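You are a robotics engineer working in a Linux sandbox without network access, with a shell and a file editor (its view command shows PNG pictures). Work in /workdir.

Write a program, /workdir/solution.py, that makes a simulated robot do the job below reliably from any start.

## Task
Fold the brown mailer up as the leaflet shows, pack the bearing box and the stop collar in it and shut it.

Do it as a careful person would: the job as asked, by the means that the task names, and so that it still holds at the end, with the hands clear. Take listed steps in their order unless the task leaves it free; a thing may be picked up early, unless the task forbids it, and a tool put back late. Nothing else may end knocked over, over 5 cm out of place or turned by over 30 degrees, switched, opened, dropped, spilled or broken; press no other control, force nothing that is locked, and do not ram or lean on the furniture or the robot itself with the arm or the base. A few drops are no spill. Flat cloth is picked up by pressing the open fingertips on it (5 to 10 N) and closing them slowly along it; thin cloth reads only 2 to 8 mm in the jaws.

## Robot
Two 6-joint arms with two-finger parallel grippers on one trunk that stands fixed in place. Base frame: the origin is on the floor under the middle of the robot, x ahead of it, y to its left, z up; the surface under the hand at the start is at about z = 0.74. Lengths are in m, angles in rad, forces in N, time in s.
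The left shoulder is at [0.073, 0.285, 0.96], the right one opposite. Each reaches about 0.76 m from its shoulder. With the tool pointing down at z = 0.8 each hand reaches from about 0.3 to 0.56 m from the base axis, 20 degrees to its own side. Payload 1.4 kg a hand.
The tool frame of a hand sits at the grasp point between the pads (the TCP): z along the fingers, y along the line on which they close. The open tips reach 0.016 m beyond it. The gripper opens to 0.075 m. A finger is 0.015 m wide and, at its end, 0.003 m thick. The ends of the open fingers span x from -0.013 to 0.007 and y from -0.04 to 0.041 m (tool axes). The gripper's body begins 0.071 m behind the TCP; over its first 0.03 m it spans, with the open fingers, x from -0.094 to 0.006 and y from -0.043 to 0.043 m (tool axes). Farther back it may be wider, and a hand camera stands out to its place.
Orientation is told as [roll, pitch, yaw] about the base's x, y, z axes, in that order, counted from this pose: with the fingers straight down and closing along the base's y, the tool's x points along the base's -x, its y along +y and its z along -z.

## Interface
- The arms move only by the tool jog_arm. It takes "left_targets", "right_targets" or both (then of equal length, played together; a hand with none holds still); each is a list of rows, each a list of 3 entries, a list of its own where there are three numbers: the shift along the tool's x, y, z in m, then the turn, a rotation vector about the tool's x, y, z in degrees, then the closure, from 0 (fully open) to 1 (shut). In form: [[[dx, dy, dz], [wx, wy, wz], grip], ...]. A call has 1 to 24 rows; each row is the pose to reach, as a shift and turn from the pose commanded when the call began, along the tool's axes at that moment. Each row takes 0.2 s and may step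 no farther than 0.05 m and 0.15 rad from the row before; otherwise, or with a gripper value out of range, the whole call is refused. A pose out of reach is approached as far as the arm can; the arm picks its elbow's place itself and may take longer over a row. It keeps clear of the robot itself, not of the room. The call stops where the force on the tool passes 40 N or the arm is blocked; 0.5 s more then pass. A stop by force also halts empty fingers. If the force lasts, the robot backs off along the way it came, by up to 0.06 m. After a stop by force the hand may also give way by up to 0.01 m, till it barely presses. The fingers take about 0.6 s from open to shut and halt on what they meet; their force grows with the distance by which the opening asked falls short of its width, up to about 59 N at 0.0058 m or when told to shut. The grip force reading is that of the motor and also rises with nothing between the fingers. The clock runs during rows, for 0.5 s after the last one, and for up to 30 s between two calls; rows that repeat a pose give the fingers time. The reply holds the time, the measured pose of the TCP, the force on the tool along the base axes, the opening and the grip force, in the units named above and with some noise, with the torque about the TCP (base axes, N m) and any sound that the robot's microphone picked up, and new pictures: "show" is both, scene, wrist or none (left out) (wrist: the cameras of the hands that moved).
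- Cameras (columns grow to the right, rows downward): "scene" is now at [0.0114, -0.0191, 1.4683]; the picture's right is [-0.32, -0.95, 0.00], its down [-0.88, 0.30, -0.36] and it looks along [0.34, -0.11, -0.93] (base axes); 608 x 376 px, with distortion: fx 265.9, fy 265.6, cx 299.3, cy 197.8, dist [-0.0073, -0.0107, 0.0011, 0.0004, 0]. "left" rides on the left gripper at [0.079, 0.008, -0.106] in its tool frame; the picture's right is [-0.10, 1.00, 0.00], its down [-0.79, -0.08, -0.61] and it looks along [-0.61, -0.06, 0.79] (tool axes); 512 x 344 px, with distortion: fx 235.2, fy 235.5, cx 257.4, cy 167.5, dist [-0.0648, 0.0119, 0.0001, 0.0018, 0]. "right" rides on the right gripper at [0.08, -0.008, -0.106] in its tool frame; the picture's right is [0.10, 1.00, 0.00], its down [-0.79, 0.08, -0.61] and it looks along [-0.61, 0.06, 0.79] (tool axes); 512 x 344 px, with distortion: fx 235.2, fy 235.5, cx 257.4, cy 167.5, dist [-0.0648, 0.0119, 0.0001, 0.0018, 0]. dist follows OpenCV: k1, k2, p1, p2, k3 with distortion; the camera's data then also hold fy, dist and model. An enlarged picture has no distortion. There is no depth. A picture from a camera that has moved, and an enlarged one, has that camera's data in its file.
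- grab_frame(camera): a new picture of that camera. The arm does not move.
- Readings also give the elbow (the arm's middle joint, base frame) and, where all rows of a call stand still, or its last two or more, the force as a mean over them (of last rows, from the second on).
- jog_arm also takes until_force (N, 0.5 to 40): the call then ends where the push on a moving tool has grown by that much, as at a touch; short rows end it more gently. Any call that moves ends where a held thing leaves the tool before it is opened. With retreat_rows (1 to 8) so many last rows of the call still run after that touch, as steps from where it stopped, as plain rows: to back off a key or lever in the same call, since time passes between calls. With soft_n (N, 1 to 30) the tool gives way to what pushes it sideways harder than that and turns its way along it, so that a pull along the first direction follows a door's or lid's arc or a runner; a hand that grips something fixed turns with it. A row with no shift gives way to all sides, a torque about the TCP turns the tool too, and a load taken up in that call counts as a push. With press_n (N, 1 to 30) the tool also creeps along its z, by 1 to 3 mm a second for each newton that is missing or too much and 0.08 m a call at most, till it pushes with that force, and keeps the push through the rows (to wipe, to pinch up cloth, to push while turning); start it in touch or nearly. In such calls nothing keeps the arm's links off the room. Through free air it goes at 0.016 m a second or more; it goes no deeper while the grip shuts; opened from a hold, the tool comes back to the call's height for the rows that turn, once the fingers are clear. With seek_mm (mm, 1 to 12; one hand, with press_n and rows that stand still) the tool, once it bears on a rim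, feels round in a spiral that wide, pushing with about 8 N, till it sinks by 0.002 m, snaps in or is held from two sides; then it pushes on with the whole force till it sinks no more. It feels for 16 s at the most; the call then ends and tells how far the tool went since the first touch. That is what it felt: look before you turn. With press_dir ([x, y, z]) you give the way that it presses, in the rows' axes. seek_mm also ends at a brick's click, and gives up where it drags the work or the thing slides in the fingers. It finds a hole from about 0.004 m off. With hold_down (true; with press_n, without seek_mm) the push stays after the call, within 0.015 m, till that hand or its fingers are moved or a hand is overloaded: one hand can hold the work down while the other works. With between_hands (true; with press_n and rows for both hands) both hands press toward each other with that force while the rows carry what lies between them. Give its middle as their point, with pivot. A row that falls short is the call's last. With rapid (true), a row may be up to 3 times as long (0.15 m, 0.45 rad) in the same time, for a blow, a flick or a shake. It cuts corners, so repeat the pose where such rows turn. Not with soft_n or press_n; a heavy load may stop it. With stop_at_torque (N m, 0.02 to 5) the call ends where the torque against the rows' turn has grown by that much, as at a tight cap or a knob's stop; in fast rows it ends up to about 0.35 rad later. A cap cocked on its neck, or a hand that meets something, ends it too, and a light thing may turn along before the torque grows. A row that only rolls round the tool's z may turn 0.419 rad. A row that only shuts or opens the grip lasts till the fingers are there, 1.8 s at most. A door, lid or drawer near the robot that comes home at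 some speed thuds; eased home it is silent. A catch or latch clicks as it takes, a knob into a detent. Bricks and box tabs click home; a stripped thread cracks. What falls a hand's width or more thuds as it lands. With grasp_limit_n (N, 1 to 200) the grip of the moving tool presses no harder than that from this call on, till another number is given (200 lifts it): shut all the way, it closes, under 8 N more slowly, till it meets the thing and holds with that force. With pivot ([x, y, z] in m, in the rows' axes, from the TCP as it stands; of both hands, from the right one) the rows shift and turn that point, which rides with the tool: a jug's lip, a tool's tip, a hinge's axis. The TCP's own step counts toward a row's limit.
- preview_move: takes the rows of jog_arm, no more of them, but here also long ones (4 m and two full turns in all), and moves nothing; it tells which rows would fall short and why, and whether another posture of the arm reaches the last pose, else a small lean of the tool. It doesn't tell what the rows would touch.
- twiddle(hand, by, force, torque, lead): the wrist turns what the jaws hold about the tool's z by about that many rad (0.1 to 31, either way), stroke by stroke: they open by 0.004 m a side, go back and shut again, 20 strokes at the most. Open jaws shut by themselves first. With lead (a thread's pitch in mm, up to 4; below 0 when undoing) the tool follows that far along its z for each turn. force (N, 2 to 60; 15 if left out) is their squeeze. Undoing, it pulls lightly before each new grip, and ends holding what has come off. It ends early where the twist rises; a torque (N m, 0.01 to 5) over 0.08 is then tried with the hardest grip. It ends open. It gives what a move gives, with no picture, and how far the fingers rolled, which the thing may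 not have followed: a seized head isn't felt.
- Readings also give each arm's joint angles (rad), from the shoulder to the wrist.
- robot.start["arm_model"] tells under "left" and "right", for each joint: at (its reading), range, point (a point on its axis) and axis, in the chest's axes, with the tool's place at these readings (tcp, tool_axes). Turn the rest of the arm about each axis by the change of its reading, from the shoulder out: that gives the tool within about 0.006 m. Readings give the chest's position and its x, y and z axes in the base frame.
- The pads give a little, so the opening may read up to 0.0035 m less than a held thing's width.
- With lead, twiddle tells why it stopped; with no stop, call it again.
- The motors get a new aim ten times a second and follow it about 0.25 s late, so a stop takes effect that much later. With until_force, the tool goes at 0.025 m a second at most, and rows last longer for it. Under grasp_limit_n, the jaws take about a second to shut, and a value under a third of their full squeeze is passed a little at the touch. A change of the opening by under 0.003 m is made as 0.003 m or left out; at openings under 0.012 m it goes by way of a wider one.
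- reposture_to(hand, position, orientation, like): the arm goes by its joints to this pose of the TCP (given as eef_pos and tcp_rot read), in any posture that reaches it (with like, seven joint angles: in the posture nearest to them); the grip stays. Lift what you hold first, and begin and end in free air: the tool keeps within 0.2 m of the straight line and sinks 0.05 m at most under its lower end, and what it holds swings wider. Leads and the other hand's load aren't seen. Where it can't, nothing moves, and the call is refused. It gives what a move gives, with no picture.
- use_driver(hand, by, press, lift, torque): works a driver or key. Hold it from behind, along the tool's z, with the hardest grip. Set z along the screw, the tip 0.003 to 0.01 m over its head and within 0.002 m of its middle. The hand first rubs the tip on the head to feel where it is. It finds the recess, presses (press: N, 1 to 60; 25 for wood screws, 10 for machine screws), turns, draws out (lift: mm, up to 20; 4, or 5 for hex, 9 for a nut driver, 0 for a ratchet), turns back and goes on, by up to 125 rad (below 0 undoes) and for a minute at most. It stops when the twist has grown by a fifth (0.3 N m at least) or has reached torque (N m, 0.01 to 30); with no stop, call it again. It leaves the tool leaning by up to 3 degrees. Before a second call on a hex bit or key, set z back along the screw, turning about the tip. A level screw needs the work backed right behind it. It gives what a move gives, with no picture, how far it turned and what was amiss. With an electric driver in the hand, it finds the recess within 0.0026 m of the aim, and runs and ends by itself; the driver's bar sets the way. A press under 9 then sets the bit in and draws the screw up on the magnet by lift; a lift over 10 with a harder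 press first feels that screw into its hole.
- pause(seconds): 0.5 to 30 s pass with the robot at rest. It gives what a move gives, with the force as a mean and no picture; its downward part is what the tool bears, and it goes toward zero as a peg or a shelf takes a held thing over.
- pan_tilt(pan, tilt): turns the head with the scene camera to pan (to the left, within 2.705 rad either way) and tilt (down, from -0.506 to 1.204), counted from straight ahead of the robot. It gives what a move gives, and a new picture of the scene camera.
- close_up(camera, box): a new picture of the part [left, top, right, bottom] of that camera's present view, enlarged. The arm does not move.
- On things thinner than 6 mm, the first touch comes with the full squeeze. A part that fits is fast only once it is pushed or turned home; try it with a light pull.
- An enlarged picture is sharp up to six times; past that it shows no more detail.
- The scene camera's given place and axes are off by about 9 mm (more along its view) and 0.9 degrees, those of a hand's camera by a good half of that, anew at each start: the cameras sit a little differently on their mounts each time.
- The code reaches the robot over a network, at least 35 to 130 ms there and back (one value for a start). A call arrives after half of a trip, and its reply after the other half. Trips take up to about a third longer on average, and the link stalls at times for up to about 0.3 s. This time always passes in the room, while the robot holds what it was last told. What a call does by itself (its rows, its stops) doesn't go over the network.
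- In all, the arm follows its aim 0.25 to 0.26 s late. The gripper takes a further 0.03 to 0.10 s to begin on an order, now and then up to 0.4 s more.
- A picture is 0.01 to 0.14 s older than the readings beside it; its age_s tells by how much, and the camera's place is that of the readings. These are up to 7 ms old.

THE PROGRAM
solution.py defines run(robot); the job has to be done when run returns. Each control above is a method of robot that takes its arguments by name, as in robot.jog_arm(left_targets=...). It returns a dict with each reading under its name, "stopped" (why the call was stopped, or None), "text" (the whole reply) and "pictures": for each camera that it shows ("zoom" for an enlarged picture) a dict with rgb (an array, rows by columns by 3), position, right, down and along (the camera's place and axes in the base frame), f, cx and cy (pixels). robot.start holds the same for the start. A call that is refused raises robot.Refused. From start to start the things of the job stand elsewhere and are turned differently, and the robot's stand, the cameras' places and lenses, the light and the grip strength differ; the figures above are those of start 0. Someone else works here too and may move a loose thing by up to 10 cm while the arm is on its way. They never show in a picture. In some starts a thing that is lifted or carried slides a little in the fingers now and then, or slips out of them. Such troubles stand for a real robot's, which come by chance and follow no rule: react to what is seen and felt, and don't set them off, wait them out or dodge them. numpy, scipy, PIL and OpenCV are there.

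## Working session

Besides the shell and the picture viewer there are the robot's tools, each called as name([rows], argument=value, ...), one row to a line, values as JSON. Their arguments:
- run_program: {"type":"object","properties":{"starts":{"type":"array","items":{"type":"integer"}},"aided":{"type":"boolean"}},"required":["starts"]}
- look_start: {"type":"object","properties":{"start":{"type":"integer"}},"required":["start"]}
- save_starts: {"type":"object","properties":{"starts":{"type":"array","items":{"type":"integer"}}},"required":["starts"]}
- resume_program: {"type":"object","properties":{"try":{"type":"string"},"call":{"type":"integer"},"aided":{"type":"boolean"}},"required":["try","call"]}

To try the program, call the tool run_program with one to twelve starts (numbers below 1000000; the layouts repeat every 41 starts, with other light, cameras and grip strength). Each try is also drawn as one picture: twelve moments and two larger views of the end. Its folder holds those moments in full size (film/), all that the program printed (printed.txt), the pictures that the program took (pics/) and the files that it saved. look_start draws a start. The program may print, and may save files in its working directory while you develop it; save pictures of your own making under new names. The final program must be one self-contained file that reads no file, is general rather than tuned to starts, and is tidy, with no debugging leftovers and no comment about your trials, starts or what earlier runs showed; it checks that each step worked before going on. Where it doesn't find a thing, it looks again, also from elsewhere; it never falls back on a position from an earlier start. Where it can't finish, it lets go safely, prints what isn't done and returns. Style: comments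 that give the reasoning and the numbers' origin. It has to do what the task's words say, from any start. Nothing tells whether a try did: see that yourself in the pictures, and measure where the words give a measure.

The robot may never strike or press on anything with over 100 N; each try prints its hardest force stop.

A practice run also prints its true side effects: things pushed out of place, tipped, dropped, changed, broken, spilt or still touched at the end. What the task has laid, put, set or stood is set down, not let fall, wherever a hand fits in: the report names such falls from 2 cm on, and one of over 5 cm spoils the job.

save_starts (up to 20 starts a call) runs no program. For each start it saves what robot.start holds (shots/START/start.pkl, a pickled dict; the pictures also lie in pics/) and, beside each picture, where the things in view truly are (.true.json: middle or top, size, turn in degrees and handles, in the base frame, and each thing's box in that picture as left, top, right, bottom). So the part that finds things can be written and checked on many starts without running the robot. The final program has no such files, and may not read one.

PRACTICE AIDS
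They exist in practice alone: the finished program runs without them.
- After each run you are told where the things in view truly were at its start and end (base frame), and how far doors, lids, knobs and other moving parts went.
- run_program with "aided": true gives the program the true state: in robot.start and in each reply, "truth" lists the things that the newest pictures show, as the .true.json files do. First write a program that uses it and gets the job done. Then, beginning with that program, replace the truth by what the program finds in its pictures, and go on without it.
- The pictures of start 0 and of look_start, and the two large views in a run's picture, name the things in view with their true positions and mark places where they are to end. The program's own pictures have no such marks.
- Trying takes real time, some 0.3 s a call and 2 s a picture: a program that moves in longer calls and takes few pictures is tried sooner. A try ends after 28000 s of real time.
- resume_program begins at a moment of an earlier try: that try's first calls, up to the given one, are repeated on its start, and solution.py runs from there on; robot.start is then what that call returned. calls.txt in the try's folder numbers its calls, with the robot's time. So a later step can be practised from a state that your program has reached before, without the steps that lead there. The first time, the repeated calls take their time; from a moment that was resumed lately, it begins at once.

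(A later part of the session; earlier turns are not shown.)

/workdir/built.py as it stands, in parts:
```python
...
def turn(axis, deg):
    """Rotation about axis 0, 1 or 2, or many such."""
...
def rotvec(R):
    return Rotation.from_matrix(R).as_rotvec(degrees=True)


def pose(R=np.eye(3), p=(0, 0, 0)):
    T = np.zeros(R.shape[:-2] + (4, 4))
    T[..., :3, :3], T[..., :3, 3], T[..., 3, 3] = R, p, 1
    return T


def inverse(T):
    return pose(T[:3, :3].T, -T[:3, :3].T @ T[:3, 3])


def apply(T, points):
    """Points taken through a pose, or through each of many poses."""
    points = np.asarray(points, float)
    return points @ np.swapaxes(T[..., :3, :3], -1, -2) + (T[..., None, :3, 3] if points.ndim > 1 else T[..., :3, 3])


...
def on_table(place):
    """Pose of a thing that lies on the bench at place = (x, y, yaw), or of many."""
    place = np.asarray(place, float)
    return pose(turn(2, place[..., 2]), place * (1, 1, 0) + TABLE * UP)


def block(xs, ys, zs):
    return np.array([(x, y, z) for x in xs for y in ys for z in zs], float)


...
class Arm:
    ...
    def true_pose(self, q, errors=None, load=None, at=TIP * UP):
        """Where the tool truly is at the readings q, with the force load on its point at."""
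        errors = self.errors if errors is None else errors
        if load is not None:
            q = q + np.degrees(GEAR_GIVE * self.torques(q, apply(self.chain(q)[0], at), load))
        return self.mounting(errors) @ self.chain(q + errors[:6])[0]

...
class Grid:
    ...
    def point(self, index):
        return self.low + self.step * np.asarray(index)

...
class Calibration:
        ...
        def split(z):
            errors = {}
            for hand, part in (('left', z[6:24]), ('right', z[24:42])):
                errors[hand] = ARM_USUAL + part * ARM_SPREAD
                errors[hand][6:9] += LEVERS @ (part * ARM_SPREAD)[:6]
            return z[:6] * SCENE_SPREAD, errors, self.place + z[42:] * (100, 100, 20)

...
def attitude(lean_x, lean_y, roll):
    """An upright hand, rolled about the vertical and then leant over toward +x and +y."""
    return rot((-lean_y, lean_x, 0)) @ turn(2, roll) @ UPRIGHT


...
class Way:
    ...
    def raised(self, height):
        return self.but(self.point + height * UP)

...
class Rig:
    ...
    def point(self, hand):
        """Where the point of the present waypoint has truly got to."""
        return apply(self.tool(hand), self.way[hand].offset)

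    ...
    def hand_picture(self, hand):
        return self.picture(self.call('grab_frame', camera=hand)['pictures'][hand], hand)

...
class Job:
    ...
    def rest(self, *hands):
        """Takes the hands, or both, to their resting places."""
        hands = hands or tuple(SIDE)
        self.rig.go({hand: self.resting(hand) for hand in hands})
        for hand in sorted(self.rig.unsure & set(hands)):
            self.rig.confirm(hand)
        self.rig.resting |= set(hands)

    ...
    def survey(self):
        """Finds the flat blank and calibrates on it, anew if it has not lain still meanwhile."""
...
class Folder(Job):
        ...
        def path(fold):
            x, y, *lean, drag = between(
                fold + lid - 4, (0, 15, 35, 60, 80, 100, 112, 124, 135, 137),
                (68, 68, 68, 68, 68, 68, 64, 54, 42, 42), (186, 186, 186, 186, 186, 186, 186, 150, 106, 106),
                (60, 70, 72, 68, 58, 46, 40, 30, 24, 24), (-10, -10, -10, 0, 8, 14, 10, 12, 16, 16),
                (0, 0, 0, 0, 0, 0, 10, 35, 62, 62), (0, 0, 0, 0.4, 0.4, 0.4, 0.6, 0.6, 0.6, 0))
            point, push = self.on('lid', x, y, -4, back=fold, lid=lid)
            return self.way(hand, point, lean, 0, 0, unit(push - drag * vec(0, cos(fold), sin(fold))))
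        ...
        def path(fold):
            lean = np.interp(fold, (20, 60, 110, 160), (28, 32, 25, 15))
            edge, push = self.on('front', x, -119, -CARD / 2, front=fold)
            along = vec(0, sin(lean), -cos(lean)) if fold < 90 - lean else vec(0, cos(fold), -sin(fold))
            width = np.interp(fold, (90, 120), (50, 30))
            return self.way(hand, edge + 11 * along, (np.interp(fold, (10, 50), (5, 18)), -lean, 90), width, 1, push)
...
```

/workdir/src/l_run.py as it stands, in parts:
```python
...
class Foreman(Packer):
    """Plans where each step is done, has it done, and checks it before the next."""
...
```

```bash
cd /workdir; cat > solution.py <<'E'
import sys; sys.path.insert(0,'/workdir/src')
from l_run import *
def run(robot):
    j=Foreman(robot); rig=j.rig; cal=rig.calibration
    j.survey(); j.rest()
    keep=[]
    spots = block(range(-120,121,30), range(-80, 161, 20), (0,))
    for hand in SIDE:
        s=-SIDE[hand]
        for (lx,ly,roll),h in (((55,-20,-20),55),((68,-13,0),60),((58,-5,75),70),((26,-6,88),60),((0,-26,0),60),((25,-25,-60),60)):
            lean=(s*lx,ly,s*roll); sight=attitude(*lean)@(-73,0,122)
            ways=[Way.at((*p[:2],AHEAD),min(h/max(sight[2],1),1.0)*sight*(1,1,0)+h*UP,lean,OPENING) for p in apply(on_table(j.place),spots)]
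            room=rig.room(hand,np.array([w.pose for w in ways]))
            cost=np.hypot(2*spots[:,0],spots[:,1]-70)+[abs(w.point[0]-400) for w in ways]
            if room.max()<=12: log('X',hand,lean,'no room'); continue
            w=ways[np.where(room>12,cost,np.inf).argmin()]
            rig.go({hand:[w.raised(50),w]},settle=2); p=rig.hand_picture(hand)
            old=cal.adjust; cal.adjust=lambda:None; n=len(cal.sights); ok=cal.add(p); del cal.adjust
            if ok:
                S=cal.sights.pop(); keep.append(S); cal.mounts.pop(p,None)
                true=on_table(cal.place)@S[1]; tip=apply(inverse(p.pose),apply(rig.arms[hand].true_pose(p.joints),TIP*UP))
                e=apply(true,tip)-apply(p.pose,tip); e=turn(2,-AHEAD)@e*(s,1,1)
                log('X',hand,(lx,ly,roll),'tip error out/away/up',e.round(1),'rot',rotvec(true[:3,:3]@p.pose[:3,:3].T).round(1))
            else: log('X',hand,(lx,ly,roll),'no fit')
        j.rest(hand)
    pickle.dump((cal,keep),open('cal.pkl','wb'))
E
```

```text
(no output)
```

run_program(starts=[8,3,12,17,10,1], aided=true)

```text
start 8: the program ran to its end; ended at 103 s after 54 calls; force stops 0; side effects: none; picture: runs/089_start8/film.png
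truly, at the start (base frame, m): brown mailer middle [0.38, -0.196, 0.741], turned -69.0 degrees; bearing box middle [0.391, 0.217, 0.749], turned 128.0 degrees; brown mailer inside top [0.384, -0.194, 0.743], turned -69.0 degrees; stop collar middle [0.55, -0.389, 0.748], turned 141.0 degrees; brown mailer right front ear middle [0.34, -0.334, 0.741], turned to -0.0 degrees (shut 90.0, open 0.0); brown mailer right inner wall middle [0.449, -0.377, 0.741], turned to 0.0 degrees (shut 90.0, open 0.0); brown mailer right wall top middle [0.437, -0.345, 0.741], turned to 0.0 degrees (shut 90.0, open 0.0); brown mailer right outer wall middle [0.424, -0.313, 0.741], turned to -0.0 degrees (shut 90.0, open 0.0); brown mailer front wall middle [0.298, -0.227, 0.741], turned to 0.0 degrees (shut 90.0, open 0.0)
truly, at the end (base frame, m): brown mailer middle [0.383, -0.199, 0.742], turned -70.0 degrees; bearing box middle [0.391, 0.217, 0.749], turned 128.0 degrees; brown mailer inside top [0.386, -0.198, 0.743], turned -70.0 degrees; stop collar middle [0.55, -0.389, 0.748], turned 141.0 degrees; brown mailer right front ear middle [0.341, -0.337, 0.742], turned to 0.0 degrees (shut 90.0, open 0.0); brown mailer right inner wall middle [0.45, -0.381, 0.742], turned to 0.0 degrees (shut 90.0, open 0.0); brown mailer right wall top middle [0.438, -0.349, 0.742], turned to 0.0 degrees (shut 90.0, open 0.0); brown mailer right outer wall middle [0.426, -0.316, 0.742], turned to 0.0 degrees (shut 90.0, open 0.0); brown mailer front wall middle [0.3, -0.23, 0.742], turned to 0.0 degrees (shut 90.0, open 0.0); brown mailer left inner wall middle [0.315, -0.017, 0.742], turned to -0.0 degrees (shut 90.0, open 0.0); brown mailer right back ear middle [0.504, -0.277, 0.742],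 turned to 0.0 degrees (shut 90.0, open 0.0); brown mailer left wall top middle [0.327, -0.049, 0.742], turned to 0.0 degrees (shut 90.0, open 0.0); brown mailer left back ear middle [0.424, -0.061, 0.742], turned to 0.0 degrees (shut 90.0, open 0.0); brown mailer back wall middle [0.465, -0.169, 0.742], turned to -0.0 degrees (shut 90.0, open 0.0); brown mailer left outer wall middle [0.339, -0.082, 0.742], turned to 0.0 degrees (shut 90.0, open 0.0); brown mailer left lid wing middle [0.51, -0.04, 0.742], turned to 0.0 degrees (shut 90.0, open 0.0)
truly, parts that move: brown mailer right front ear turns from 90 (shut) to 0 (open) degrees: -0 at the start, -0 to -0 on the way, 0 at the end; brown mailer right inner wall turns from 90 (shut) to 0 (open) degrees: 0 at the start, 0 to 0 on the way, 0 at the end; brown mailer right wall top turns from 90 (shut) to 0 (open) degrees: 0 at the start, 0 to 0 on the way, 0 at the end; brown mailer right outer wall turns from 90 (shut) to 0 (open) degrees: -0 at the start, -0 to -0 on the way, 0 at the end; brown mailer front wall turns from 90 (shut) to 0 (open) degrees: 0 at the start, 0 to 0 on the way, 0 at the end; brown mailer left outer wall turns from 90 (shut) to 0 (open) degrees: -0 at the start, -0 to -0 on the way, 0 at the end; brown mailer left wall top turns from 90 (shut) to 0 (open) degrees: 0 at the start, 0 to 0 on the way, 0 at the end; brown mailer left back ear turns from 90 (shut) to 0 (open) degrees: 0 at the start, 0 to 0 on the way, 0 at the end

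start 3: the program ran to its end; ended at 94 s after 52 calls; force stops 0; side effects: none; picture: runs/089_start3/film.png
truly, at the start (base frame, m): brown mailer middle [0.406, 0.012, 0.741], turned -102.0 degrees; bearing box middle [0.53, 0.283, 0.749], turned -60.0 degrees; brown mailer inside top [0.41, 0.011, 0.743], turned -102.0 degrees; stop collar middle [0.351, -0.25, 0.748], turned -42.0 degrees; brown mailer right front ear middle [0.298, -0.082, 0.741], turned to -0.0 degrees (shut 90.0, open 0.0); brown mailer left front ear middle [0.345, 0.143, 0.741], turned to -0.0 degrees (shut 90.0, open 0.0); brown mailer right wall top middle [0.373, -0.144, 0.741], turned to 0.0 degrees (shut 90.0, open 0.0); brown mailer right outer wall middle [0.38, -0.11, 0.741], turned to -0.0 degrees (shut 90.0, open 0.0); brown mailer front wall middle [0.32, 0.03, 0.741], turned to 0.0 degrees (shut 90.0, open 0.0); brown mailer right inner wall middle [0.366, -0.178, 0.741], turned to 0.0 degrees (shut 90.0, open 0.0); brown mailer left outer wall middle [0.432, 0.135, 0.741], turned to -0.0 degrees (shut 90.0, open 0.0); brown mailer left wall top middle [0.439, 0.169, 0.741], turned to 0.0 degrees (shut 90.0, open 0.0); brown mailer right back ear middle [0.467, -0.118, 0.741], turned to 0.0 degrees (shut 90.0, open 0.0); brown mailer left inner wall middle [0.446, 0.202, 0.741], turned to 0.0 degrees (shut 90.0, open 0.0); brown mailer left back ear middle [0.515, 0.107, 0.741], turned to 0.0 degrees (shut 90.0, open 0.0); brown mailer back wall middle [0.492, -0.006, 0.741], turned to -0.0 degrees (shut 90.0, open 0.0)
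truly, at the end (base frame, m): brown mailer middle [0.406, 0.012, 0.741], turned -102.0 degrees; bearing box middle [0.53, 0.283, 0.749], turned -60.0 degrees; brown mailer inside top [0.41, 0.011, 0.743], turned -102.0 degrees; stop collar middle [0.351, -0.25, 0.748], turned -42.0 degrees; brown mailer right inner wall middle [0.366, -0.178, 0.741], turned to 0.0 degrees (shut 90.0, open 0.0); brown mailer right wall top middle [0.373, -0.144, 0.741], turned to 0.0 degrees (shut 90.0, open 0.0); brown mailer left inner wall middle [0.446, 0.202, 0.741], turned to 0.0 degrees (shut 90.0, open 0.0); brown mailer left front ear middle [0.345, 0.143, 0.741], turned to -0.0 degrees (shut 90.0, open 0.0); brown mailer left wall top middle [0.439, 0.169, 0.741], turned to 0.0 degrees (shut 90.0, open 0.0); brown mailer right outer wall middle [0.38, -0.11, 0.741], turned to -0.0 degrees (shut 90.0, open 0.0); brown mailer left outer wall middle [0.432, 0.135, 0.741], turned to -0.0 degrees (shut 90.0, open 0.0); brown mailer right front ear middle [0.298, -0.082, 0.741], turned to -0.0 degrees (shut 90.0, open 0.0); brown mailer right back ear middle [0.467, -0.118, 0.741], turned to 0.0 degrees (shut 90.0, open 0.0); brown mailer left back ear middle [0.515, 0.107, 0.741], turned to 0.0 degrees (shut 90.0, open 0.0); brown mailer right lid wing middle [0.555, -0.127, 0.741], turned to 0.0 degrees (shut 90.0, open 0.0); brown mailer front wall middle [0.32, 0.03, 0.741], turned to 0.0 degrees (shut 90.0, open 0.0)
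truly, parts that move: brown mailer right front ear turns from 90 (shut) to 0 (open) degrees: -0 at the start, -0 to -0 on the way, -0 at the end; brown mailer left front ear turns from 90 (shut) to 0 (open) degrees: -0 at the start, -0 to -0 on the way, -0 at the end; brown mailer right wall top turns from 90 (shut) to 0 (open) degrees: 0 at the start, 0 to 0 on the way, 0 at the end; brown mailer right outer wall turns from 90 (shut) to 0 (open) degrees: -0 at the start, -0 to -0 on the way, -0 at the end; brown mailer front wall turns from 90 (shut) to 0 (open) degrees: 0 at the start, 0 to 0 on the way, 0 at the end; brown mailer right inner wall turns from 90 (shut) to 0 (open) degrees: 0 at the start, 0 to 0 on the way, 0 at the end; brown mailer left outer wall turns from 90 (shut) to 0 (open) degrees: -0 at the start, -0 to -0 on the way, -0 at the end; brown mailer left wall top turns from 90 (shut) to 0 (open) degrees: 0 at the start, 0 to 0 on the way, 0 at the end

start 12: the program ran to its end; ended at 99 s after 52 calls; force stops 0; side effects: none; picture: runs/089_start12/film.png
truly, at the start (base frame, m): brown mailer middle [0.314, -0.164, 0.741], turned -148.0 degrees; bearing box middle [0.252, 0.066, 0.749], turned 45.0 degrees; brown mailer inside top [0.316, -0.167, 0.743], turned -148.0 degrees; stop collar middle [0.25, -0.473, 0.748], turned -12.0 degrees; brown mailer right lid wing middle [0.318, -0.368, 0.741], turned to 0.0 degrees (shut 90.0, open 0.0); brown mailer front wall middle [0.267, -0.09, 0.741], turned to 0.0 degrees (shut 90.0, open 0.0); brown mailer left front ear middle [0.364, -0.029, 0.741], turned to -0.0 degrees (shut 90.0, open 0.0); brown mailer right back ear middle [0.263, -0.299, 0.741], turned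 to 0.0 degrees (shut 90.0, open 0.0); brown mailer tuck flap middle [0.451, -0.381, 0.741], turned to -0.0 degrees (shut 90.0, open 0.0); brown mailer lid middle [0.407, -0.311, 0.741], turned to -0.0 degrees (shut 90.0, open 0.0); brown mailer right front ear middle [0.17, -0.152, 0.741], turned to -0.0 degrees (shut 90.0, open 0.0); brown mailer left outer wall middle [0.419, -0.097, 0.741], turned to -0.0 degrees (shut 90.0, open 0.0); brown mailer left wall top middle [0.449, -0.078, 0.741], turned to 0.0 degrees (shut 90.0, open 0.0); brown mailer back wall middle [0.361, -0.239, 0.741], turned to -0.0 degrees (shut 90.0, open 0.0); brown mailer right outer wall middle [0.208, -0.231, 0.741], turned to -0.0 degrees (shut 90.0, open 0.0); brown mailer left inner wall middle [0.477, -0.06, 0.741], turned to 0.0 degrees (shut 90.0, open 0.0)
truly, at the end (base frame, m): brown mailer middle [0.314, -0.164, 0.741], turned -148.0 degrees; bearing box middle [0.252, 0.066, 0.749], turned 45.0 degrees; brown mailer inside top [0.316, -0.167, 0.743], turned -148.0 degrees; stop collar middle [0.25, -0.473, 0.748], turned -12.0 degrees; brown mailer right lid wing middle [0.318, -0.368, 0.741], turned to 0.0 degrees (shut 90.0, open 0.0); brown mailer tuck flap middle [0.451, -0.381, 0.741], turned to -0.0 degrees (shut 90.0, open 0.0); brown mailer lid middle [0.407, -0.311, 0.741], turned to -0.0 degrees (shut 90.0, open 0.0); brown mailer right back ear middle [0.263, -0.299, 0.741], turned to 0.0 degrees (shut 90.0, open 0.0); brown mailer back wall middle [0.361, -0.239, 0.741], turned to -0.0 degrees (shut 90.0, open 0.0); brown mailer left lid wing middle [0.496, -0.255, 0.741], turned to 0.0 degrees (shut 90.0, open 0.0); brown mailer right outer wall middle [0.208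, -0.231, 0.741], turned to -0.0 degrees (shut 90.0, open 0.0); brown mailer left front ear middle [0.364, -0.029, 0.741], turned to -0.0 degrees (shut 90.0, open 0.0); brown mailer right wall top middle [0.179, -0.25, 0.741], turned to 0.0 degrees (shut 90.0, open 0.0); brown mailer right inner wall middle [0.15, -0.268, 0.741], turned to 0.0 degrees (shut 90.0, open 0.0); brown mailer left back ear middle [0.457, -0.176, 0.741], turned to 0.0 degrees (shut 90.0, open 0.0); brown mailer left inner wall middle [0.477, -0.06, 0.741], turned to 0.0 degrees (shut 90.0, open 0.0)
truly, parts that move: brown mailer right lid wing turns from 90 (shut) to 0 (open) degrees: 0 at the start, 0 to 0 on the way, 0 at the end; brown mailer front wall turns from 90 (shut) to 0 (open) degrees: 0 at the start, 0 to 0 on the way, 0 at the end; brown mailer left front ear turns from 90 (shut) to 0 (open) degrees: -0 at the start, -0 to -0 on the way, -0 at the end; brown mailer right back ear turns from 90 (shut) to 0 (open) degrees: 0 at the start, 0 to 0 on the way, 0 at the end; brown mailer tuck flap turns from 90 (shut) to 0 (open) degrees: -0 at the start, -0 to -0 on the way, -0 at the end; brown mailer lid turns from 90 (shut) to 0 (open) degrees: -0 at the start, -0 to -0 on the way, -0 at the end; brown mailer right front ear turns from 90 (shut) to 0 (open) degrees: -0 at the start, -0 to -0 on the way, -0 at the end; brown mailer left outer wall turns from 90 (shut) to 0 (open) degrees: -0 at the start, -0 to -0 on the way, -0 at the end

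start 17: the program ran to its end; ended at 94 s after 52 calls; force stops 0; side effects: none; picture: runs/089_start17/film.png
truly, at the start (base frame, m): brown mailer middle [0.416, -0.052, 0.741], turned -105.0 degrees; bearing box middle [0.534, 0.222, 0.749], turned 45.0 degrees; brown mailer inside top [0.42, -0.053, 0.743], turned -105.0 degrees; stop collar middle [0.528, -0.239, 0.748], turned 26.0 degrees; brown mailer right inner wall middle [0.367, -0.24, 0.742], turned to -0.0 degrees (shut 90.0, open 0.0); brown mailer right wall top middle [0.376, -0.207, 0.742], turned to -0.0 degrees (shut 90.0, open 0.0); brown mailer right outer wall middle [0.385, -0.173, 0.742], turned to 0.0 degrees (shut 90.0, open 0.0); brown mailer right front ear middle [0.303, -0.141, 0.742], turned to 0.0 degrees (shut 90.0, open 0.0); brown mailer left inner wall middle [0.465, 0.136, 0.742], turned to 0.0 degrees (shut 90.0, open 0.0)
truly, at the end (base frame, m): brown mailer middle [0.416, -0.052, 0.741], turned -105.0 degrees; bearing box middle [0.534, 0.222, 0.749], turned 45.0 degrees; brown mailer inside top [0.42, -0.053, 0.743], turned -105.0 degrees; stop collar middle [0.528, -0.239, 0.748], turned 26.0 degrees; brown mailer right inner wall middle [0.367, -0.24, 0.742], turned to -0.0 degrees (shut 90.0, open 0.0); brown mailer right wall top middle [0.376, -0.207, 0.742], turned to -0.0 degrees (shut 90.0, open 0.0); brown mailer left inner wall middle [0.465, 0.136, 0.742], turned to 0.0 degrees (shut 90.0, open 0.0); brown mailer left front ear middle [0.361, 0.081, 0.741], turned to -0.0 degrees (shut 90.0, open 0.0); brown mailer right outer wall middle [0.385, -0.173, 0.742], turned to 0.0 degrees (shut 90.0, open 0.0); brown mailer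 left wall top middle [0.456, 0.103, 0.742], turned to 0.0 degrees (shut 90.0, open 0.0); brown mailer left outer wall middle [0.448, 0.069, 0.742], turned to 0.0 degrees (shut 90.0, open 0.0); brown mailer right front ear middle [0.303, -0.141, 0.742], turned to 0.0 degrees (shut 90.0, open 0.0); brown mailer right back ear middle [0.471, -0.185, 0.742], turned to 0.0 degrees (shut 90.0, open 0.0); brown mailer right lid wing middle [0.559, -0.198, 0.742], turned to -0.0 degrees (shut 90.0, open 0.0); brown mailer front wall middle [0.331, -0.03, 0.741], turned to 0.0 degrees (shut 90.0, open 0.0); brown mailer left back ear middle [0.529, 0.038, 0.742], turned to 0.0 degrees (shut 90.0, open 0.0)
truly, parts that move: brown mailer right inner wall turns from 90 (shut) to 0 (open) degrees: -0 at the start, -0 to -0 on the way, -0 at the end; brown mailer right wall top turns from 90 (shut) to 0 (open) degrees: -0 at the start, -0 to -0 on the way, -0 at the end; brown mailer right outer wall turns from 90 (shut) to 0 (open) degrees: 0 at the start, 0 to 0 on the way, 0 at the end; brown mailer right front ear turns from 90 (shut) to 0 (open) degrees: 0 at the start, 0 to 0 on the way, 0 at the end; brown mailer left inner wall turns from 90 (shut) to 0 (open) degrees: 0 at the start, 0 to 0 on the way, 0 at the end; brown mailer front wall turns from 90 (shut) to 0 (open) degrees: 0 at the start, 0 to 0 on the way, 0 at the end; brown mailer back wall turns from 90 (shut) to 0 (open) degrees: 0 at the start, 0 to 0 on the way, 0 at the end; brown mailer left outer wall turns from 90 (shut) to 0 (open) degrees: 0 at the start, 0 to 0 on the way, 0 at the end

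start 10: the program ran to its end; ended at 97 s after 52 calls; force stops 0; side effects: none; picture: runs/089_start10/film.png
truly, at the start (base frame, m): brown mailer middle [0.396, -0.187, 0.741], turned -63.0 degrees; bearing box middle [0.382, 0.179, 0.749], turned -88.0 degrees; brown mailer inside top [0.399, -0.185, 0.743], turned -63.0 degrees; stop collar middle [0.41, -0.451, 0.748], turned 52.0 degrees; brown mailer left inner wall middle [0.309, -0.013, 0.741], turned to 0.0 degrees (shut 90.0, open 0.0); brown mailer left wall top middle [0.324, -0.044, 0.741], turned to 0.0 degrees (shut 90.0, open 0.0); brown mailer right front ear middle [0.37, -0.328, 0.741], turned to -0.0 degrees (shut 90.0, open 0.0); brown mailer left outer wall middle [0.34, -0.075, 0.741], turned to -0.0 degrees (shut 90.0, open 0.0); brown mailer front wall middle [0.317, -0.226, 0.741], turned to 0.0 degrees (shut 90.0, open 0.0); brown mailer left front ear middle [0.267, -0.123, 0.741], turned to -0.0 degrees (shut 90.0, open 0.0); brown mailer left back ear middle [0.421, -0.045, 0.741], turned to 0.0 degrees (shut 90.0, open 0.0); brown mailer right outer wall middle [0.452, -0.298, 0.741], turned to -0.0 degrees (shut 90.0, open 0.0); brown mailer right wall top middle [0.467, -0.33, 0.741], turned to 0.0 degrees (shut 90.0, open 0.0); brown mailer right inner wall middle [0.482, -0.36, 0.741], turned to 0.0 degrees (shut 90.0, open 0.0); brown mailer left lid wing middle [0.505, -0.014, 0.741], turned to 0.0 degrees (shut 90.0, open 0.0); brown mailer right back ear middle [0.524, -0.251, 0.741], turned to 0.0 degrees (shut 90.0, open 0.0)
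truly, at the end (base frame, m): brown mailer middle [0.396, -0.187, 0.741], turned -63.0 degrees; bearing box middle [0.382, 0.179, 0.749], turned -88.0 degrees; brown mailer inside top [0.399, -0.185, 0.743], turned -63.0 degrees; stop collar middle [0.41, -0.451, 0.748], turned 52.0 degrees; brown mailer right front ear middle [0.37, -0.328, 0.741], turned to -0.0 degrees (shut 90.0, open 0.0); brown mailer right inner wall middle [0.482, -0.36, 0.741], turned to 0.0 degrees (shut 90.0, open 0.0); brown mailer right wall top middle [0.467, -0.33, 0.741], turned to 0.0 degrees (shut 90.0, open 0.0); brown mailer right outer wall middle [0.452, -0.298, 0.741], turned to -0.0 degrees (shut 90.0, open 0.0); brown mailer front wall middle [0.317, -0.226, 0.741], turned to 0.0 degrees (shut 90.0, open 0.0); brown mailer left inner wall middle [0.309, -0.013, 0.741], turned to 0.0 degrees (shut 90.0, open 0.0); brown mailer left wall top middle [0.324, -0.044, 0.741], turned to 0.0 degrees (shut 90.0, open 0.0); brown mailer right back ear middle [0.524, -0.251, 0.741], turned to 0.0 degrees (shut 90.0, open 0.0); brown mailer left back ear middle [0.421, -0.045, 0.741], turned to 0.0 degrees (shut 90.0, open 0.0); brown mailer left lid wing middle [0.505, -0.014, 0.741], turned to 0.0 degrees (shut 90.0, open 0.0); brown mailer left outer wall middle [0.34, -0.075, 0.741], turned to -0.0 degrees (shut 90.0, open 0.0); brown mailer back wall middle [0.474, -0.147, 0.741], turned to -0.0 degrees (shut 90.0, open 0.0)
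truly, parts that move: brown mailer left inner wall turns from 90 (shut) to 0 (open) degrees: 0 at the start, 0 to 0 on the way, 0 at the end; brown mailer left wall top turns from 90 (shut) to 0 (open) degrees: 0 at the start, 0 to 0 on the way, 0 at the end; brown mailer right front ear turns from 90 (shut) to 0 (open) degrees: -0 at the start, -0 to -0 on the way, -0 at the end; brown mailer left outer wall turns from 90 (shut) to 0 (open) degrees: -0 at the start, -0 to -0 on the way, -0 at the end; brown mailer front wall turns from 90 (shut) to 0 (open) degrees: 0 at the start, 0 to 0 on the way, 0 at the end; brown mailer left front ear turns from 90 (shut) to 0 (open) degrees: -0 at the start, -0 to -0 on the way, -0 at the end; brown mailer left back ear turns from 90 (shut) to 0 (open) degrees: 0 at the start, 0 to 0 on the way, 0 at the end; brown mailer right outer wall turns from 90 (shut) to 0 (open) degrees: -0 at the start, -0 to -0 on the way, -0 at the end

start 1: the program ran to its end; ended at 93 s after 52 calls; force stops 0; side effects: none; picture: runs/089_start1/film.png
truly, at the start (base frame, m): brown mailer middle [0.28, -0.018, 0.741], turned -105.0 degrees; bearing box middle [0.327, 0.3, 0.749], turned 162.0 degrees; brown mailer inside top [0.284, -0.019, 0.743], turned -105.0 degrees; stop collar middle [0.461, -0.359, 0.748], turned 2.0 degrees; brown mailer left wall top middle [0.322, 0.137, 0.741], turned to 0.0 degrees (shut 90.0, open 0.0); brown mailer left outer wall middle [0.313, 0.103, 0.741], turned to -0.0 degrees (shut 90.0, open 0.0); brown mailer left inner wall middle [0.331, 0.17, 0.741], turned to 0.0 degrees (shut 90.0, open 0.0); brown mailer left front ear middle [0.227, 0.116, 0.741], turned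 to -0.0 degrees (shut 90.0, open 0.0); brown mailer left back ear middle [0.394, 0.07, 0.741], turned to 0.0 degrees (shut 90.0, open 0.0); brown mailer front wall middle [0.195, 0.005, 0.741], turned to 0.0 degrees (shut 90.0, open 0.0); brown mailer back wall middle [0.365, -0.041, 0.741], turned to -0.0 degrees (shut 90.0, open 0.0); brown mailer left lid wing middle [0.476, 0.038, 0.741], turned to 0.0 degrees (shut 90.0, open 0.0); brown mailer lid middle [0.448, -0.064, 0.741], turned to -0.0 degrees (shut 90.0, open 0.0); brown mailer right outer wall middle [0.247, -0.138, 0.741], turned to -0.0 degrees (shut 90.0, open 0.0); brown mailer right front ear middle [0.166, -0.106, 0.741], turned to -0.0 degrees (shut 90.0, open 0.0); brown mailer right back ear middle [0.333, -0.151, 0.741], turned to 0.0 degrees (shut 90.0, open 0.0)
truly, at the end (base frame, m): brown mailer middle [0.28, -0.018, 0.741], turned -105.0 degrees; bearing box middle [0.327, 0.3, 0.749], turned 162.0 degrees; brown mailer inside top [0.284, -0.019, 0.743], turned -105.0 degrees; stop collar middle [0.461, -0.359, 0.748], turned 2.0 degrees; brown mailer left inner wall middle [0.331, 0.17, 0.741], turned to 0.0 degrees (shut 90.0, open 0.0); brown mailer left wall top middle [0.322, 0.137, 0.741], turned to 0.0 degrees (shut 90.0, open 0.0); brown mailer right inner wall middle [0.229, -0.205, 0.741], turned to 0.0 degrees (shut 90.0, open 0.0); brown mailer right back ear middle [0.333, -0.151, 0.741], turned to 0.0 degrees (shut 90.0, open 0.0); brown mailer right lid wing middle [0.421, -0.165, 0.741], turned to 0.0 degrees (shut 90.0, open 0.0); brown mailer right wall top middle [0.238, -0.172, 0.741], turned to 0.0 degrees (shut 90.0, open 0.0); brown mailer left outer wall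 middle [0.313, 0.103, 0.741], turned to -0.0 degrees (shut 90.0, open 0.0); brown mailer left front ear middle [0.227, 0.116, 0.741], turned to -0.0 degrees (shut 90.0, open 0.0); brown mailer right outer wall middle [0.247, -0.138, 0.741], turned to -0.0 degrees (shut 90.0, open 0.0); brown mailer left back ear middle [0.394, 0.07, 0.741], turned to 0.0 degrees (shut 90.0, open 0.0); brown mailer right front ear middle [0.166, -0.106, 0.741], turned to -0.0 degrees (shut 90.0, open 0.0); brown mailer lid middle [0.448, -0.064, 0.741], turned to -0.0 degrees (shut 90.0, open 0.0)
truly, parts that move: brown mailer left wall top turns from 90 (shut) to 0 (open) degrees: 0 at the start, 0 to 0 on the way, 0 at the end; brown mailer left outer wall turns from 90 (shut) to 0 (open) degrees: -0 at the start, -0 to -0 on the way, -0 at the end; brown mailer left inner wall turns from 90 (shut) to 0 (open) degrees: 0 at the start, 0 to 0 on the way, 0 at the end; brown mailer left front ear turns from 90 (shut) to 0 (open) degrees: -0 at the start, -0 to -0 on the way, -0 at the end; brown mailer left back ear turns from 90 (shut) to 0 (open) degrees: 0 at the start, 0 to 0 on the way, 0 at the end; brown mailer front wall turns from 90 (shut) to 0 (open) degrees: 0 at the start, 0 to 0 on the way, 0 at the end; brown mailer back wall turns from 90 (shut) to 0 (open) degrees: -0 at the start, -0 to -0 on the way, -0 at the end; brown mailer left lid wing turns from 90 (shut) to 0 (open) degrees: 0 at the start, 0 to 0 on the way, 0 at the end
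```

```bash
cd /workdir; for d in runs/089_start*; do echo == $d; grep -E '^X|calibrated|Error|MISSED' $d/log.txt | tr -s ' ' | sed 's/tip error out.away.up//' | cut -c1-130; done
```

```text
== runs/089_start1
calibrated 33 [ 280.85 -17.67 -105.31] [-0. 0.5 0.6 3.3 0.5 0.4] [ 0.4 0.4 0.9 0.2 0.2 -2.5]
X left (55, -20, -20) no fit
X left (68, -13, 0) no fit
X left (58, -5, 75)  [ 4.8 2.7 -2.7] rot [ 0.3 0.2 -0.3]
X left (26, -6, 88)  [ 4.9 2. -1.8] rot [-0.1 0.1 -0.1]
X left (0, -26, 0)  [-2. -1. -2.] rot [-0. 0.4 -0.2]
X left (25, -25, -60)  [-3.5 -0.8 -1.4] rot [ 0.4 -0.3 0.2]
X right (55, -20, -20) no fit
X right (68, -13, 0) no fit
X right (58, -5, 75)  [ 3.9 3. -0.2] rot [-0.1 -0.1 -0.3]
X right (26, -6, 88)  [3.7 1.2 1.6] rot [-0.1 -0.2 -0.3]
X right (0, -26, 0)  [ 1. 0.1 -1.3] rot [0.1 0.6 0.4]
X right (25, -25, -60)  [ 0.6 0.9 -2.6] rot [-0. 0.1 0.2]
== runs/089_start10
calibrated 24 [ 394.68 -184.73 -63.72] [-0.1 0.7 1.4 1.2 1.1 1. ] [ 0.1 0.4 1.4 0.7 2.6 -3.4]
X left (55, -20, -20) no fit
X left (68, -13, 0) no fit
X left (58, -5, 75)  [ 3.5 0.3 -2.1] rot [ 0.3 -0. 0.3]
X left (26, -6, 88)  [ 2.4 -2.5 -0. ] rot [-0. -0. -0.]
X left (0, -26, 0)  [-0.1 -1.3 -1.4] rot [-0. 0.3 -0. ]
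X left (25, -25, -60)  [ 0.3 -2.6 1.1] rot [-0.2 0.4 -0.2]
X right (55, -20, -20) no fit
X right (68, -13, 0) no fit
X right (58, -5, 75)  [ 3.8 2.3 -1.2] rot [-0.3 0.5 0.6]
X right (26, -6, 88)  [3.1 0.3 0.2] rot [-0.1 0.5 0.4]
X right (0, -26, 0)  [-3.1 -1.6 -2.2] rot [0.2 0.4 0.5]
X right (25, -25, -60) no fit
== runs/089_start12
calibrated 42 [ 315.32 -165.53 -147.58] [ 0.7 0.5 0.3 -5.6 1.3 1. ] [-0.1 0.5 -0.3 2.1 0.8 4.2]
X left (55, -20, -20) no fit
X left (68, -13, 0) no fit
X left (58, -5, 75)  [-0.9 1.9 -3.4] rot [ 0.6 -0.3 0.8]
X left (26, -6, 88)  [ 0.5 0.8 -0.3] rot [ 0.3 -0.1 -0. ]
X left (0, -26, 0)  [-1.8 -4.5 -0.6] rot [-0. -0.3 -0.3]
X left (25, -25, -60)  [-2.6 -5.6 2. ] rot [ 0.3 -0.1 0.2]
X right (55, -20, -20) no fit
X right (68, -13, 0) no fit
X right (58, -5, 75)  [ 3.5 -3.7 -1.3] rot [-0.3 0.5 0.1]
X right (26, -6, 88)  [ 3.1 -4.4 -2.3] rot [-0.4 0.2 -0.2]
X right (0, -26, 0)  [-1. -5.5 -1.6] rot [-0.1 -0.2 0.2]
X right (25, -25, -60)  [ 2.5 -4.3 0. ] rot [ 0.8 -0.1 1. ]
== runs/089_start17
calibrated 20 [ 418.28 -52.74 -104.34] [-0.3 0.6 0.3 0.5 -2.2 1.7] [ 0.2 0.5 0.6 -3.4 0.8 -1.6]
X left (55, -20, -20) no fit
X left (68, -13, 0) no fit
X left (58, -5, 75)  [ 4.7 1.4 -1.1] rot [ 0.4 0.4 -0.4]
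X left (26, -6, 88)  [4.3 0.2 0.5] rot [ 0.1 0.3 -0.3]
X left (0, -26, 0)  [-3.1 -2.7 -1.1] rot [0.1 0.3 0.2]
X left (25, -25, -60)  [-3.7 -0.4 -0.9] rot [0.7 0.3 0.7]
X right (55, -20, -20) no fit
X right (68, -13, 0) no fit
X right (58, -5, 75)  [ 2. -1.9 -0.6] rot [-0.3 0.1 0.4]
X right (26, -6, 88)  [ 4.5 -2.5 -0.1] rot [-0. -0. -0.3]
X right (0, -26, 0)  [-0. -3.5 -2. ] rot [0.4 0.1 0.8]
X right (25, -25, -60)  [ 0.7 -0.2 -2.6] rot [0. 0.1 0.2]
== runs/089_start3
calibrated 36 [ 407.67 10.96 -102.3 ] [-0. 0.4 0.1 -2.3 0.3 -0.2] [-0.5 0.5 0.9 2.3 -0.8 -4.2]
X left (55, -20, -20) no fit
X left (68, -13, 0) no fit
X left (58, -5, 75)  [ 5.1 0.3 -1.5] rot [ 0.3 0.3 -0.2]
X left (26, -6, 88)  [ 2.8 -1.7 -1.2] rot [-0.2 -0.1 0.2]
X left (0, -26, 0)  [-2.6 -1.7 -1.7] rot [-0.1 0.3 -0. ]
X left (25, -25, -60)  [-3. -0.1 -1. ] rot [0.7 0.3 0.5]
X right (55, -20, -20) no fit
X right (68, -13, 0) no fit
X right (58, -5, 75)  [ 0.8 0.5 -1.9] rot [-0.2 0.5 1.1]
X right (26, -6, 88)  [ 6.1 -2.3 -0.6] rot [ 0.1 0. -0.2]
X right (0, -26, 0)  [ 0. -3.7 -2.4] rot [0.2 0.2 0.6]
X right (25, -25, -60)  [ 0.9 0.5 -2.3] rot [0. 0. 0.3]
== runs/089_start8
calibrated 41 [ 382.7 -193.89 -69.29] [ 0.4 1. 0.9 6.7 -1.5 1.7] [-0. 0.1 0.3 -0.2 1.1 -1.2]
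X left (55, -20, -20) no fit
X left (68, -13, 0) no fit
X left (58, -5, 75)  [ 9.4 -3.5 0.1] rot [0.5 0.4 0.1]
X left (26, -6, 88)  [ 7.5 -4.8 -0.1] rot [ 0.3 -0. 0.5]
X left (0, -26, 0)  [ 4.2 -3.2 -1.6] rot [-0.4 -0.2 0.1]
X left (25, -25, -60)  [ 4.1 -4.8 0.1] rot [-0.3 -0.2 -0.1]
X right (55, -20, -20) no fit
X right (68, -13, 0) no fit
X right (58, -5, 75)  [ 1.3 -3.4 -1.5] rot [-0.2 0.7 1. ]
X right (26, -6, 88)  [ 1.1 -4.6 -1.2] rot [0.5 0.2 0.2]
X right (0, -26, 0)  [-7.9 -3.3 -3.1] rot [0.2 0.4 0.7]
X right (25, -25, -60) no fit
```

```bash
cd /workdir; grep -E '^(NOT DONE|MISSED)' runs/08[3-7]_start*/log.txt | sed 's/runs.//; s/.log.txt//' | cut -d'|' -f1 | cut -c1-140; grep -h ' under l.* r \| under .* r \[' runs/08[57]_start*/log.txt | tr -s ' ' | sed 's/\[ /[/g' | python -c "
import sys,re
for l in sys.stdin:
    m=re.findall(r'([lr]) \[([^\]]*)\] e\[([^\]]*)\] F\[([^\]]*)\]',l); u=[x for x in m if float(x[1].split()[1])<-100][0]
    print(u[0],u[1],'|',u[2],'|',u[3],re.findall(r'BW=\d+|lid=-?\d+|FW=\d+',l))"
```

```text
083_start0:MISSED lift_back the finger did not catch the edge of the card
083_start0:NOT DONE ('lift_back', 'right') {'back': -1} 
083_start0:NOT DONE ('side_wall', 'left') {'left outer': 51, 'lid': -20} 
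083_start0:NOT DONE ('side_wall', 'left') {'left outer': 52, 'lid': -22} 
083_start0:NOT DONE ('side_wall', 'left') {'left outer': 52, 'lid': -19} 
083_start14:MISSED lift_front the finger did not catch the edge of the card
083_start14:NOT DONE ('lift_front', 'right') {'front': 11, 'back': 41} 
083_start14:NOT DONE ('stand_walls', 'left') {'front': 85, 'back': 93} 
083_start3:MISSED ear_in a pose was out of reach
083_start3:NOT DONE ('ear_in', 'right', 'front') {'right front ear': -36, 'front': 93, 'back': 83} 
083_start3:MISSED side_wall stopped in row 14 (left hand): the held thing left the tool; the commanded pose is now the measured one
083_start3:NOT DONE ('press_home', 'left') {'left outer': 98} 
083_start3:NOT DONE ('press_home', 'left') {'left outer': 98} 
083_start3:NOT DONE ('press_home', 'left') {'left outer': 98} 
083_start5:MISSED stow a pose was out of reach
083_start5:MISSED stow stopped in row 6 (left hand): the held thing left the tool; the commanded pose is now the measured one
083_start6:MISSED lift_front the finger did not catch the edge of the card
083_start6:NOT DONE ('lift_front', 'right') {'front': 1, 'back': 47} 
083_start6:NOT DONE ('stand_walls', 'left') {'front': 83, 'back': 92} 
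083_start7:NOT DONE ('stand_walls', 'left') {'front': 81, 'back': 91} 
083_start7:MISSED stow a pose was out of reach
083_start7:MISSED stow a pose was out of reach
083_start7:MISSED stow a pose was out of reach
083_start7:MISSED stow a pose was out of reach
083_start7:MISSED stow a pose was out of reach
083_start7:MISSED stow a pose was out of reach
083_start7:MISSED stow a pose was out of reach
083_start8:MISSED lift_back the finger did not catch the edge of the card
083_start8:NOT DONE ('lift_back', 'left') {'back': 0} 
083_start8:MISSED lift_front the finger did not catch the edge of the card
083_start8:NOT DONE ('lift_front', 'left') {'front': 0, 'back': 40} 
083_start8:MISSED lift_front the finger did not catch the edge of the card
083_start8:NOT DONE ('lift_front', 'left') {'front': 0, 'back': 39} 
083_start8:MISSED lift_front the finger did not catch the edge of the card
083_start8:NOT DONE ('lift_front', 'left') {'front': 0, 'back': 39} 
083_start9:MISSED lift_front the finger did not catch the edge of the card
083_start9:NOT DONE ('lift_front', 'right') {'front': 11, 'back': 40} 
083_start9:MISSED lift_front a pose was out of reach
083_start9:NOT DONE ('lift_front', 'right') {'front': 16, 'back': 40} 
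083_start9:MISSED lift_front a pose was out of reach
083_start9:NOT DONE ('lift_front', 'right') {'front': 20, 'back': 40} 
085_start0:MISSED shut stopped in row 5 (right hand): the held thing left the tool; the commanded pose is now the measured one
085_start0:NOT DONE ('shut', 'right') {'lid': 43, 'tuck': 53} 
085_start10:MISSED lift_front the finger did not catch the edge of the card
085_start10:NOT DONE ('lift_front', 'right') {'front': 11, 'back': 40} 
085_start12:MISSED side_wall a pose was out of reach
085_start12:NOT DONE ('side_wall', 'right') {'right outer': 0, 'lid': -28} 
085_start12:MISSED side_wall a pose was out of reach
085_start12:NOT DONE ('side_wall', 'right') {'right outer': 0, 'lid': -28} 
085_start12:MISSED side_wall a pose was out of reach
085_start12:NOT DONE ('side_wall', 'right') {'right outer': 0, 'lid': -28} 
085_start12:MISSED side_wall a pose was out of reach
085_start12:NOT DONE ('side_wall', 'right') {'right outer': 0, 'lid': -28} 
085_start13:MISSED lift_front the finger did not catch the edge of the card
085_start13:NOT DONE ('lift_front', 'right') {'front': 9, 'back': 36} 
085_start2:NOT DONE ('ear_in', 'left', 'front') {'left front ear': 85, 'front': 86, 'back': 77} 
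085_start7:MISSED lift_front the finger did not catch the edge of the card
085_start7:NOT DONE ('lift_front', 'right') {'front': 11, 'back': 42} 
085_start8:MISSED lift_back stopped in row 12 (left hand): the arm was blocked (hand on something outside); the commanded pose is now the me
085_start8:NOT DONE ('lift_back', 'right') {'back': 0} 
085_start8:MISSED lift_back stopped in row 12 (left hand): the arm was blocked (hand on something outside); the commanded pose is now the me
085_start8:NOT DONE ('lift_back', 'right') {'back': 0} 
085_start8:MISSED lift_back stopped in row 12 (left hand): the arm was blocked (hand on something outside); the commanded pose is now the me
085_start8:NOT DONE ('lift_back', 'right') {'back': 0} 
085_start8:MISSED lift_back stopped in row 12 (left hand): the arm was blocked (hand on something outside); the commanded pose is now the me
085_start8:NOT DONE ('lift_back', 'right') {'back': 0} 
085_start9:MISSED lift_front the finger did not catch the edge of the card
085_start9:NOT DONE ('lift_front', 'right') {'front': 10, 'back': 40} 
087_start12:MISSED side_wall stopped in row 6 (left hand): the force on the tool passed its limit at 40 N (the readings are from after the s
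087_start12:NOT DONE ('side_wall', 'left') {'left outer': 4, 'lid': -27} 
087_start15:MISSED shut the tuck has sprung back
087_start15:NOT DONE ('shut', 'right') {'lid': -23, 'tuck': 35} 
087_start16:MISSED lift_front the finger did not catch the edge of the card
087_start16:NOT DONE ('lift_front', 'right') {'front': 0, 'back': 48} 
087_start8:MISSED lift_front the finger did not catch the edge of the card
087_start8:NOT DONE ('lift_front', 'right') {'front': 6, 'back': 38} 
087_start8:NOT DONE ('fold_back', 'right') {'back': -5, 'lid': 112, 'front': 35} 
l -61. -138.4 44.8 | -3. -1. 1. | -3.2 -1.1 -0.1 ['BW=162', 'FW=35', 'lid=-1']
l -61.4 -135.5 45.5 | -3. 2. 2. | -2.1 -0.9 0.8 ['BW=162', 'FW=36']
l -60.7 -136.3 44.8 | -3. 1. 1. | -3.5 0.3 -1.1 ['BW=162', 'FW=37', 'lid=-1']
l -62.2 -137.9 42.6 | -4. -0. -1. | -2.8 0.1 -1.9 ['BW=162', 'FW=37', 'lid=-2']
l -61. -136.6 44.5 | -3. 1. 1. | -2.1 0.4 -1.  ['BW=162', 'FW=38', 'lid=-1']
r 61.5 -138.5 45.1 | 3. -1. 1. | 1.4 -1.4 0.1 ['BW=163', 'FW=37', 'lid=-1']
l -62.2 -136.1 39.4 | -4. 2. -5. | -1.9 1. -1.6 ['BW=162', 'FW=37', 'lid=1']
l -60.8 -137.5 40.9 | -3. 0. -3. | -3.1 -0.3 0.1 ['BW=162', 'FW=36']
l -61.2 -138.1 44.7 | -3. -0. 1. | -1.3 -0.4 0.5 ['BW=162', 'FW=36']
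l -66.9 -135.1 45.3 | -9. 3. 1. | -5.4 -1.1 1.1 ['BW=153', 'FW=38', 'lid=1']
l -59.8 -138.2 47.6 | -2. -1. 4. | -2.4 -0.6 1.7 ['BW=162', 'FW=36', 'lid=-1']
l -60.1 -137.3 43.7 | -2. 0. -0. | -2. 0.4 0.6 ['BW=162', 'FW=36']
l -60.4 -137.6 45.1 | -2. 0. 1. | -1.8 0. 0.5 ['BW=162', 'FW=37']
l -61.3 -135.4 45.1 | -3. 2. 1. | -4.4 -0.3 0.8 ['BW=162', 'FW=36']
l -57.6 -137.7 43.6 | 0. 0. -0. | -2. -0.1 1.4 ['BW=162', 'FW=38']
l -60.1 -138.2 40.7 | -2. -0. -3. | -0.3 -0.6 -0.7 ['BW=162', 'FW=32']
l -60.2 -139.1 44.  | -2. -1. -0. | -0.5 -0.3 1.7 ['BW=161', 'FW=37']
l -60.7 -138.9 45.9 | -3. -1. 2. | -2.5 -1.1 -0.5 ['BW=162', 'FW=37', 'lid=-1']
l -58. -133.3 47.8 | 0. 4. 4. | -0.9 -0.2 1.7 ['BW=162', 'FW=36', 'lid=3']
```

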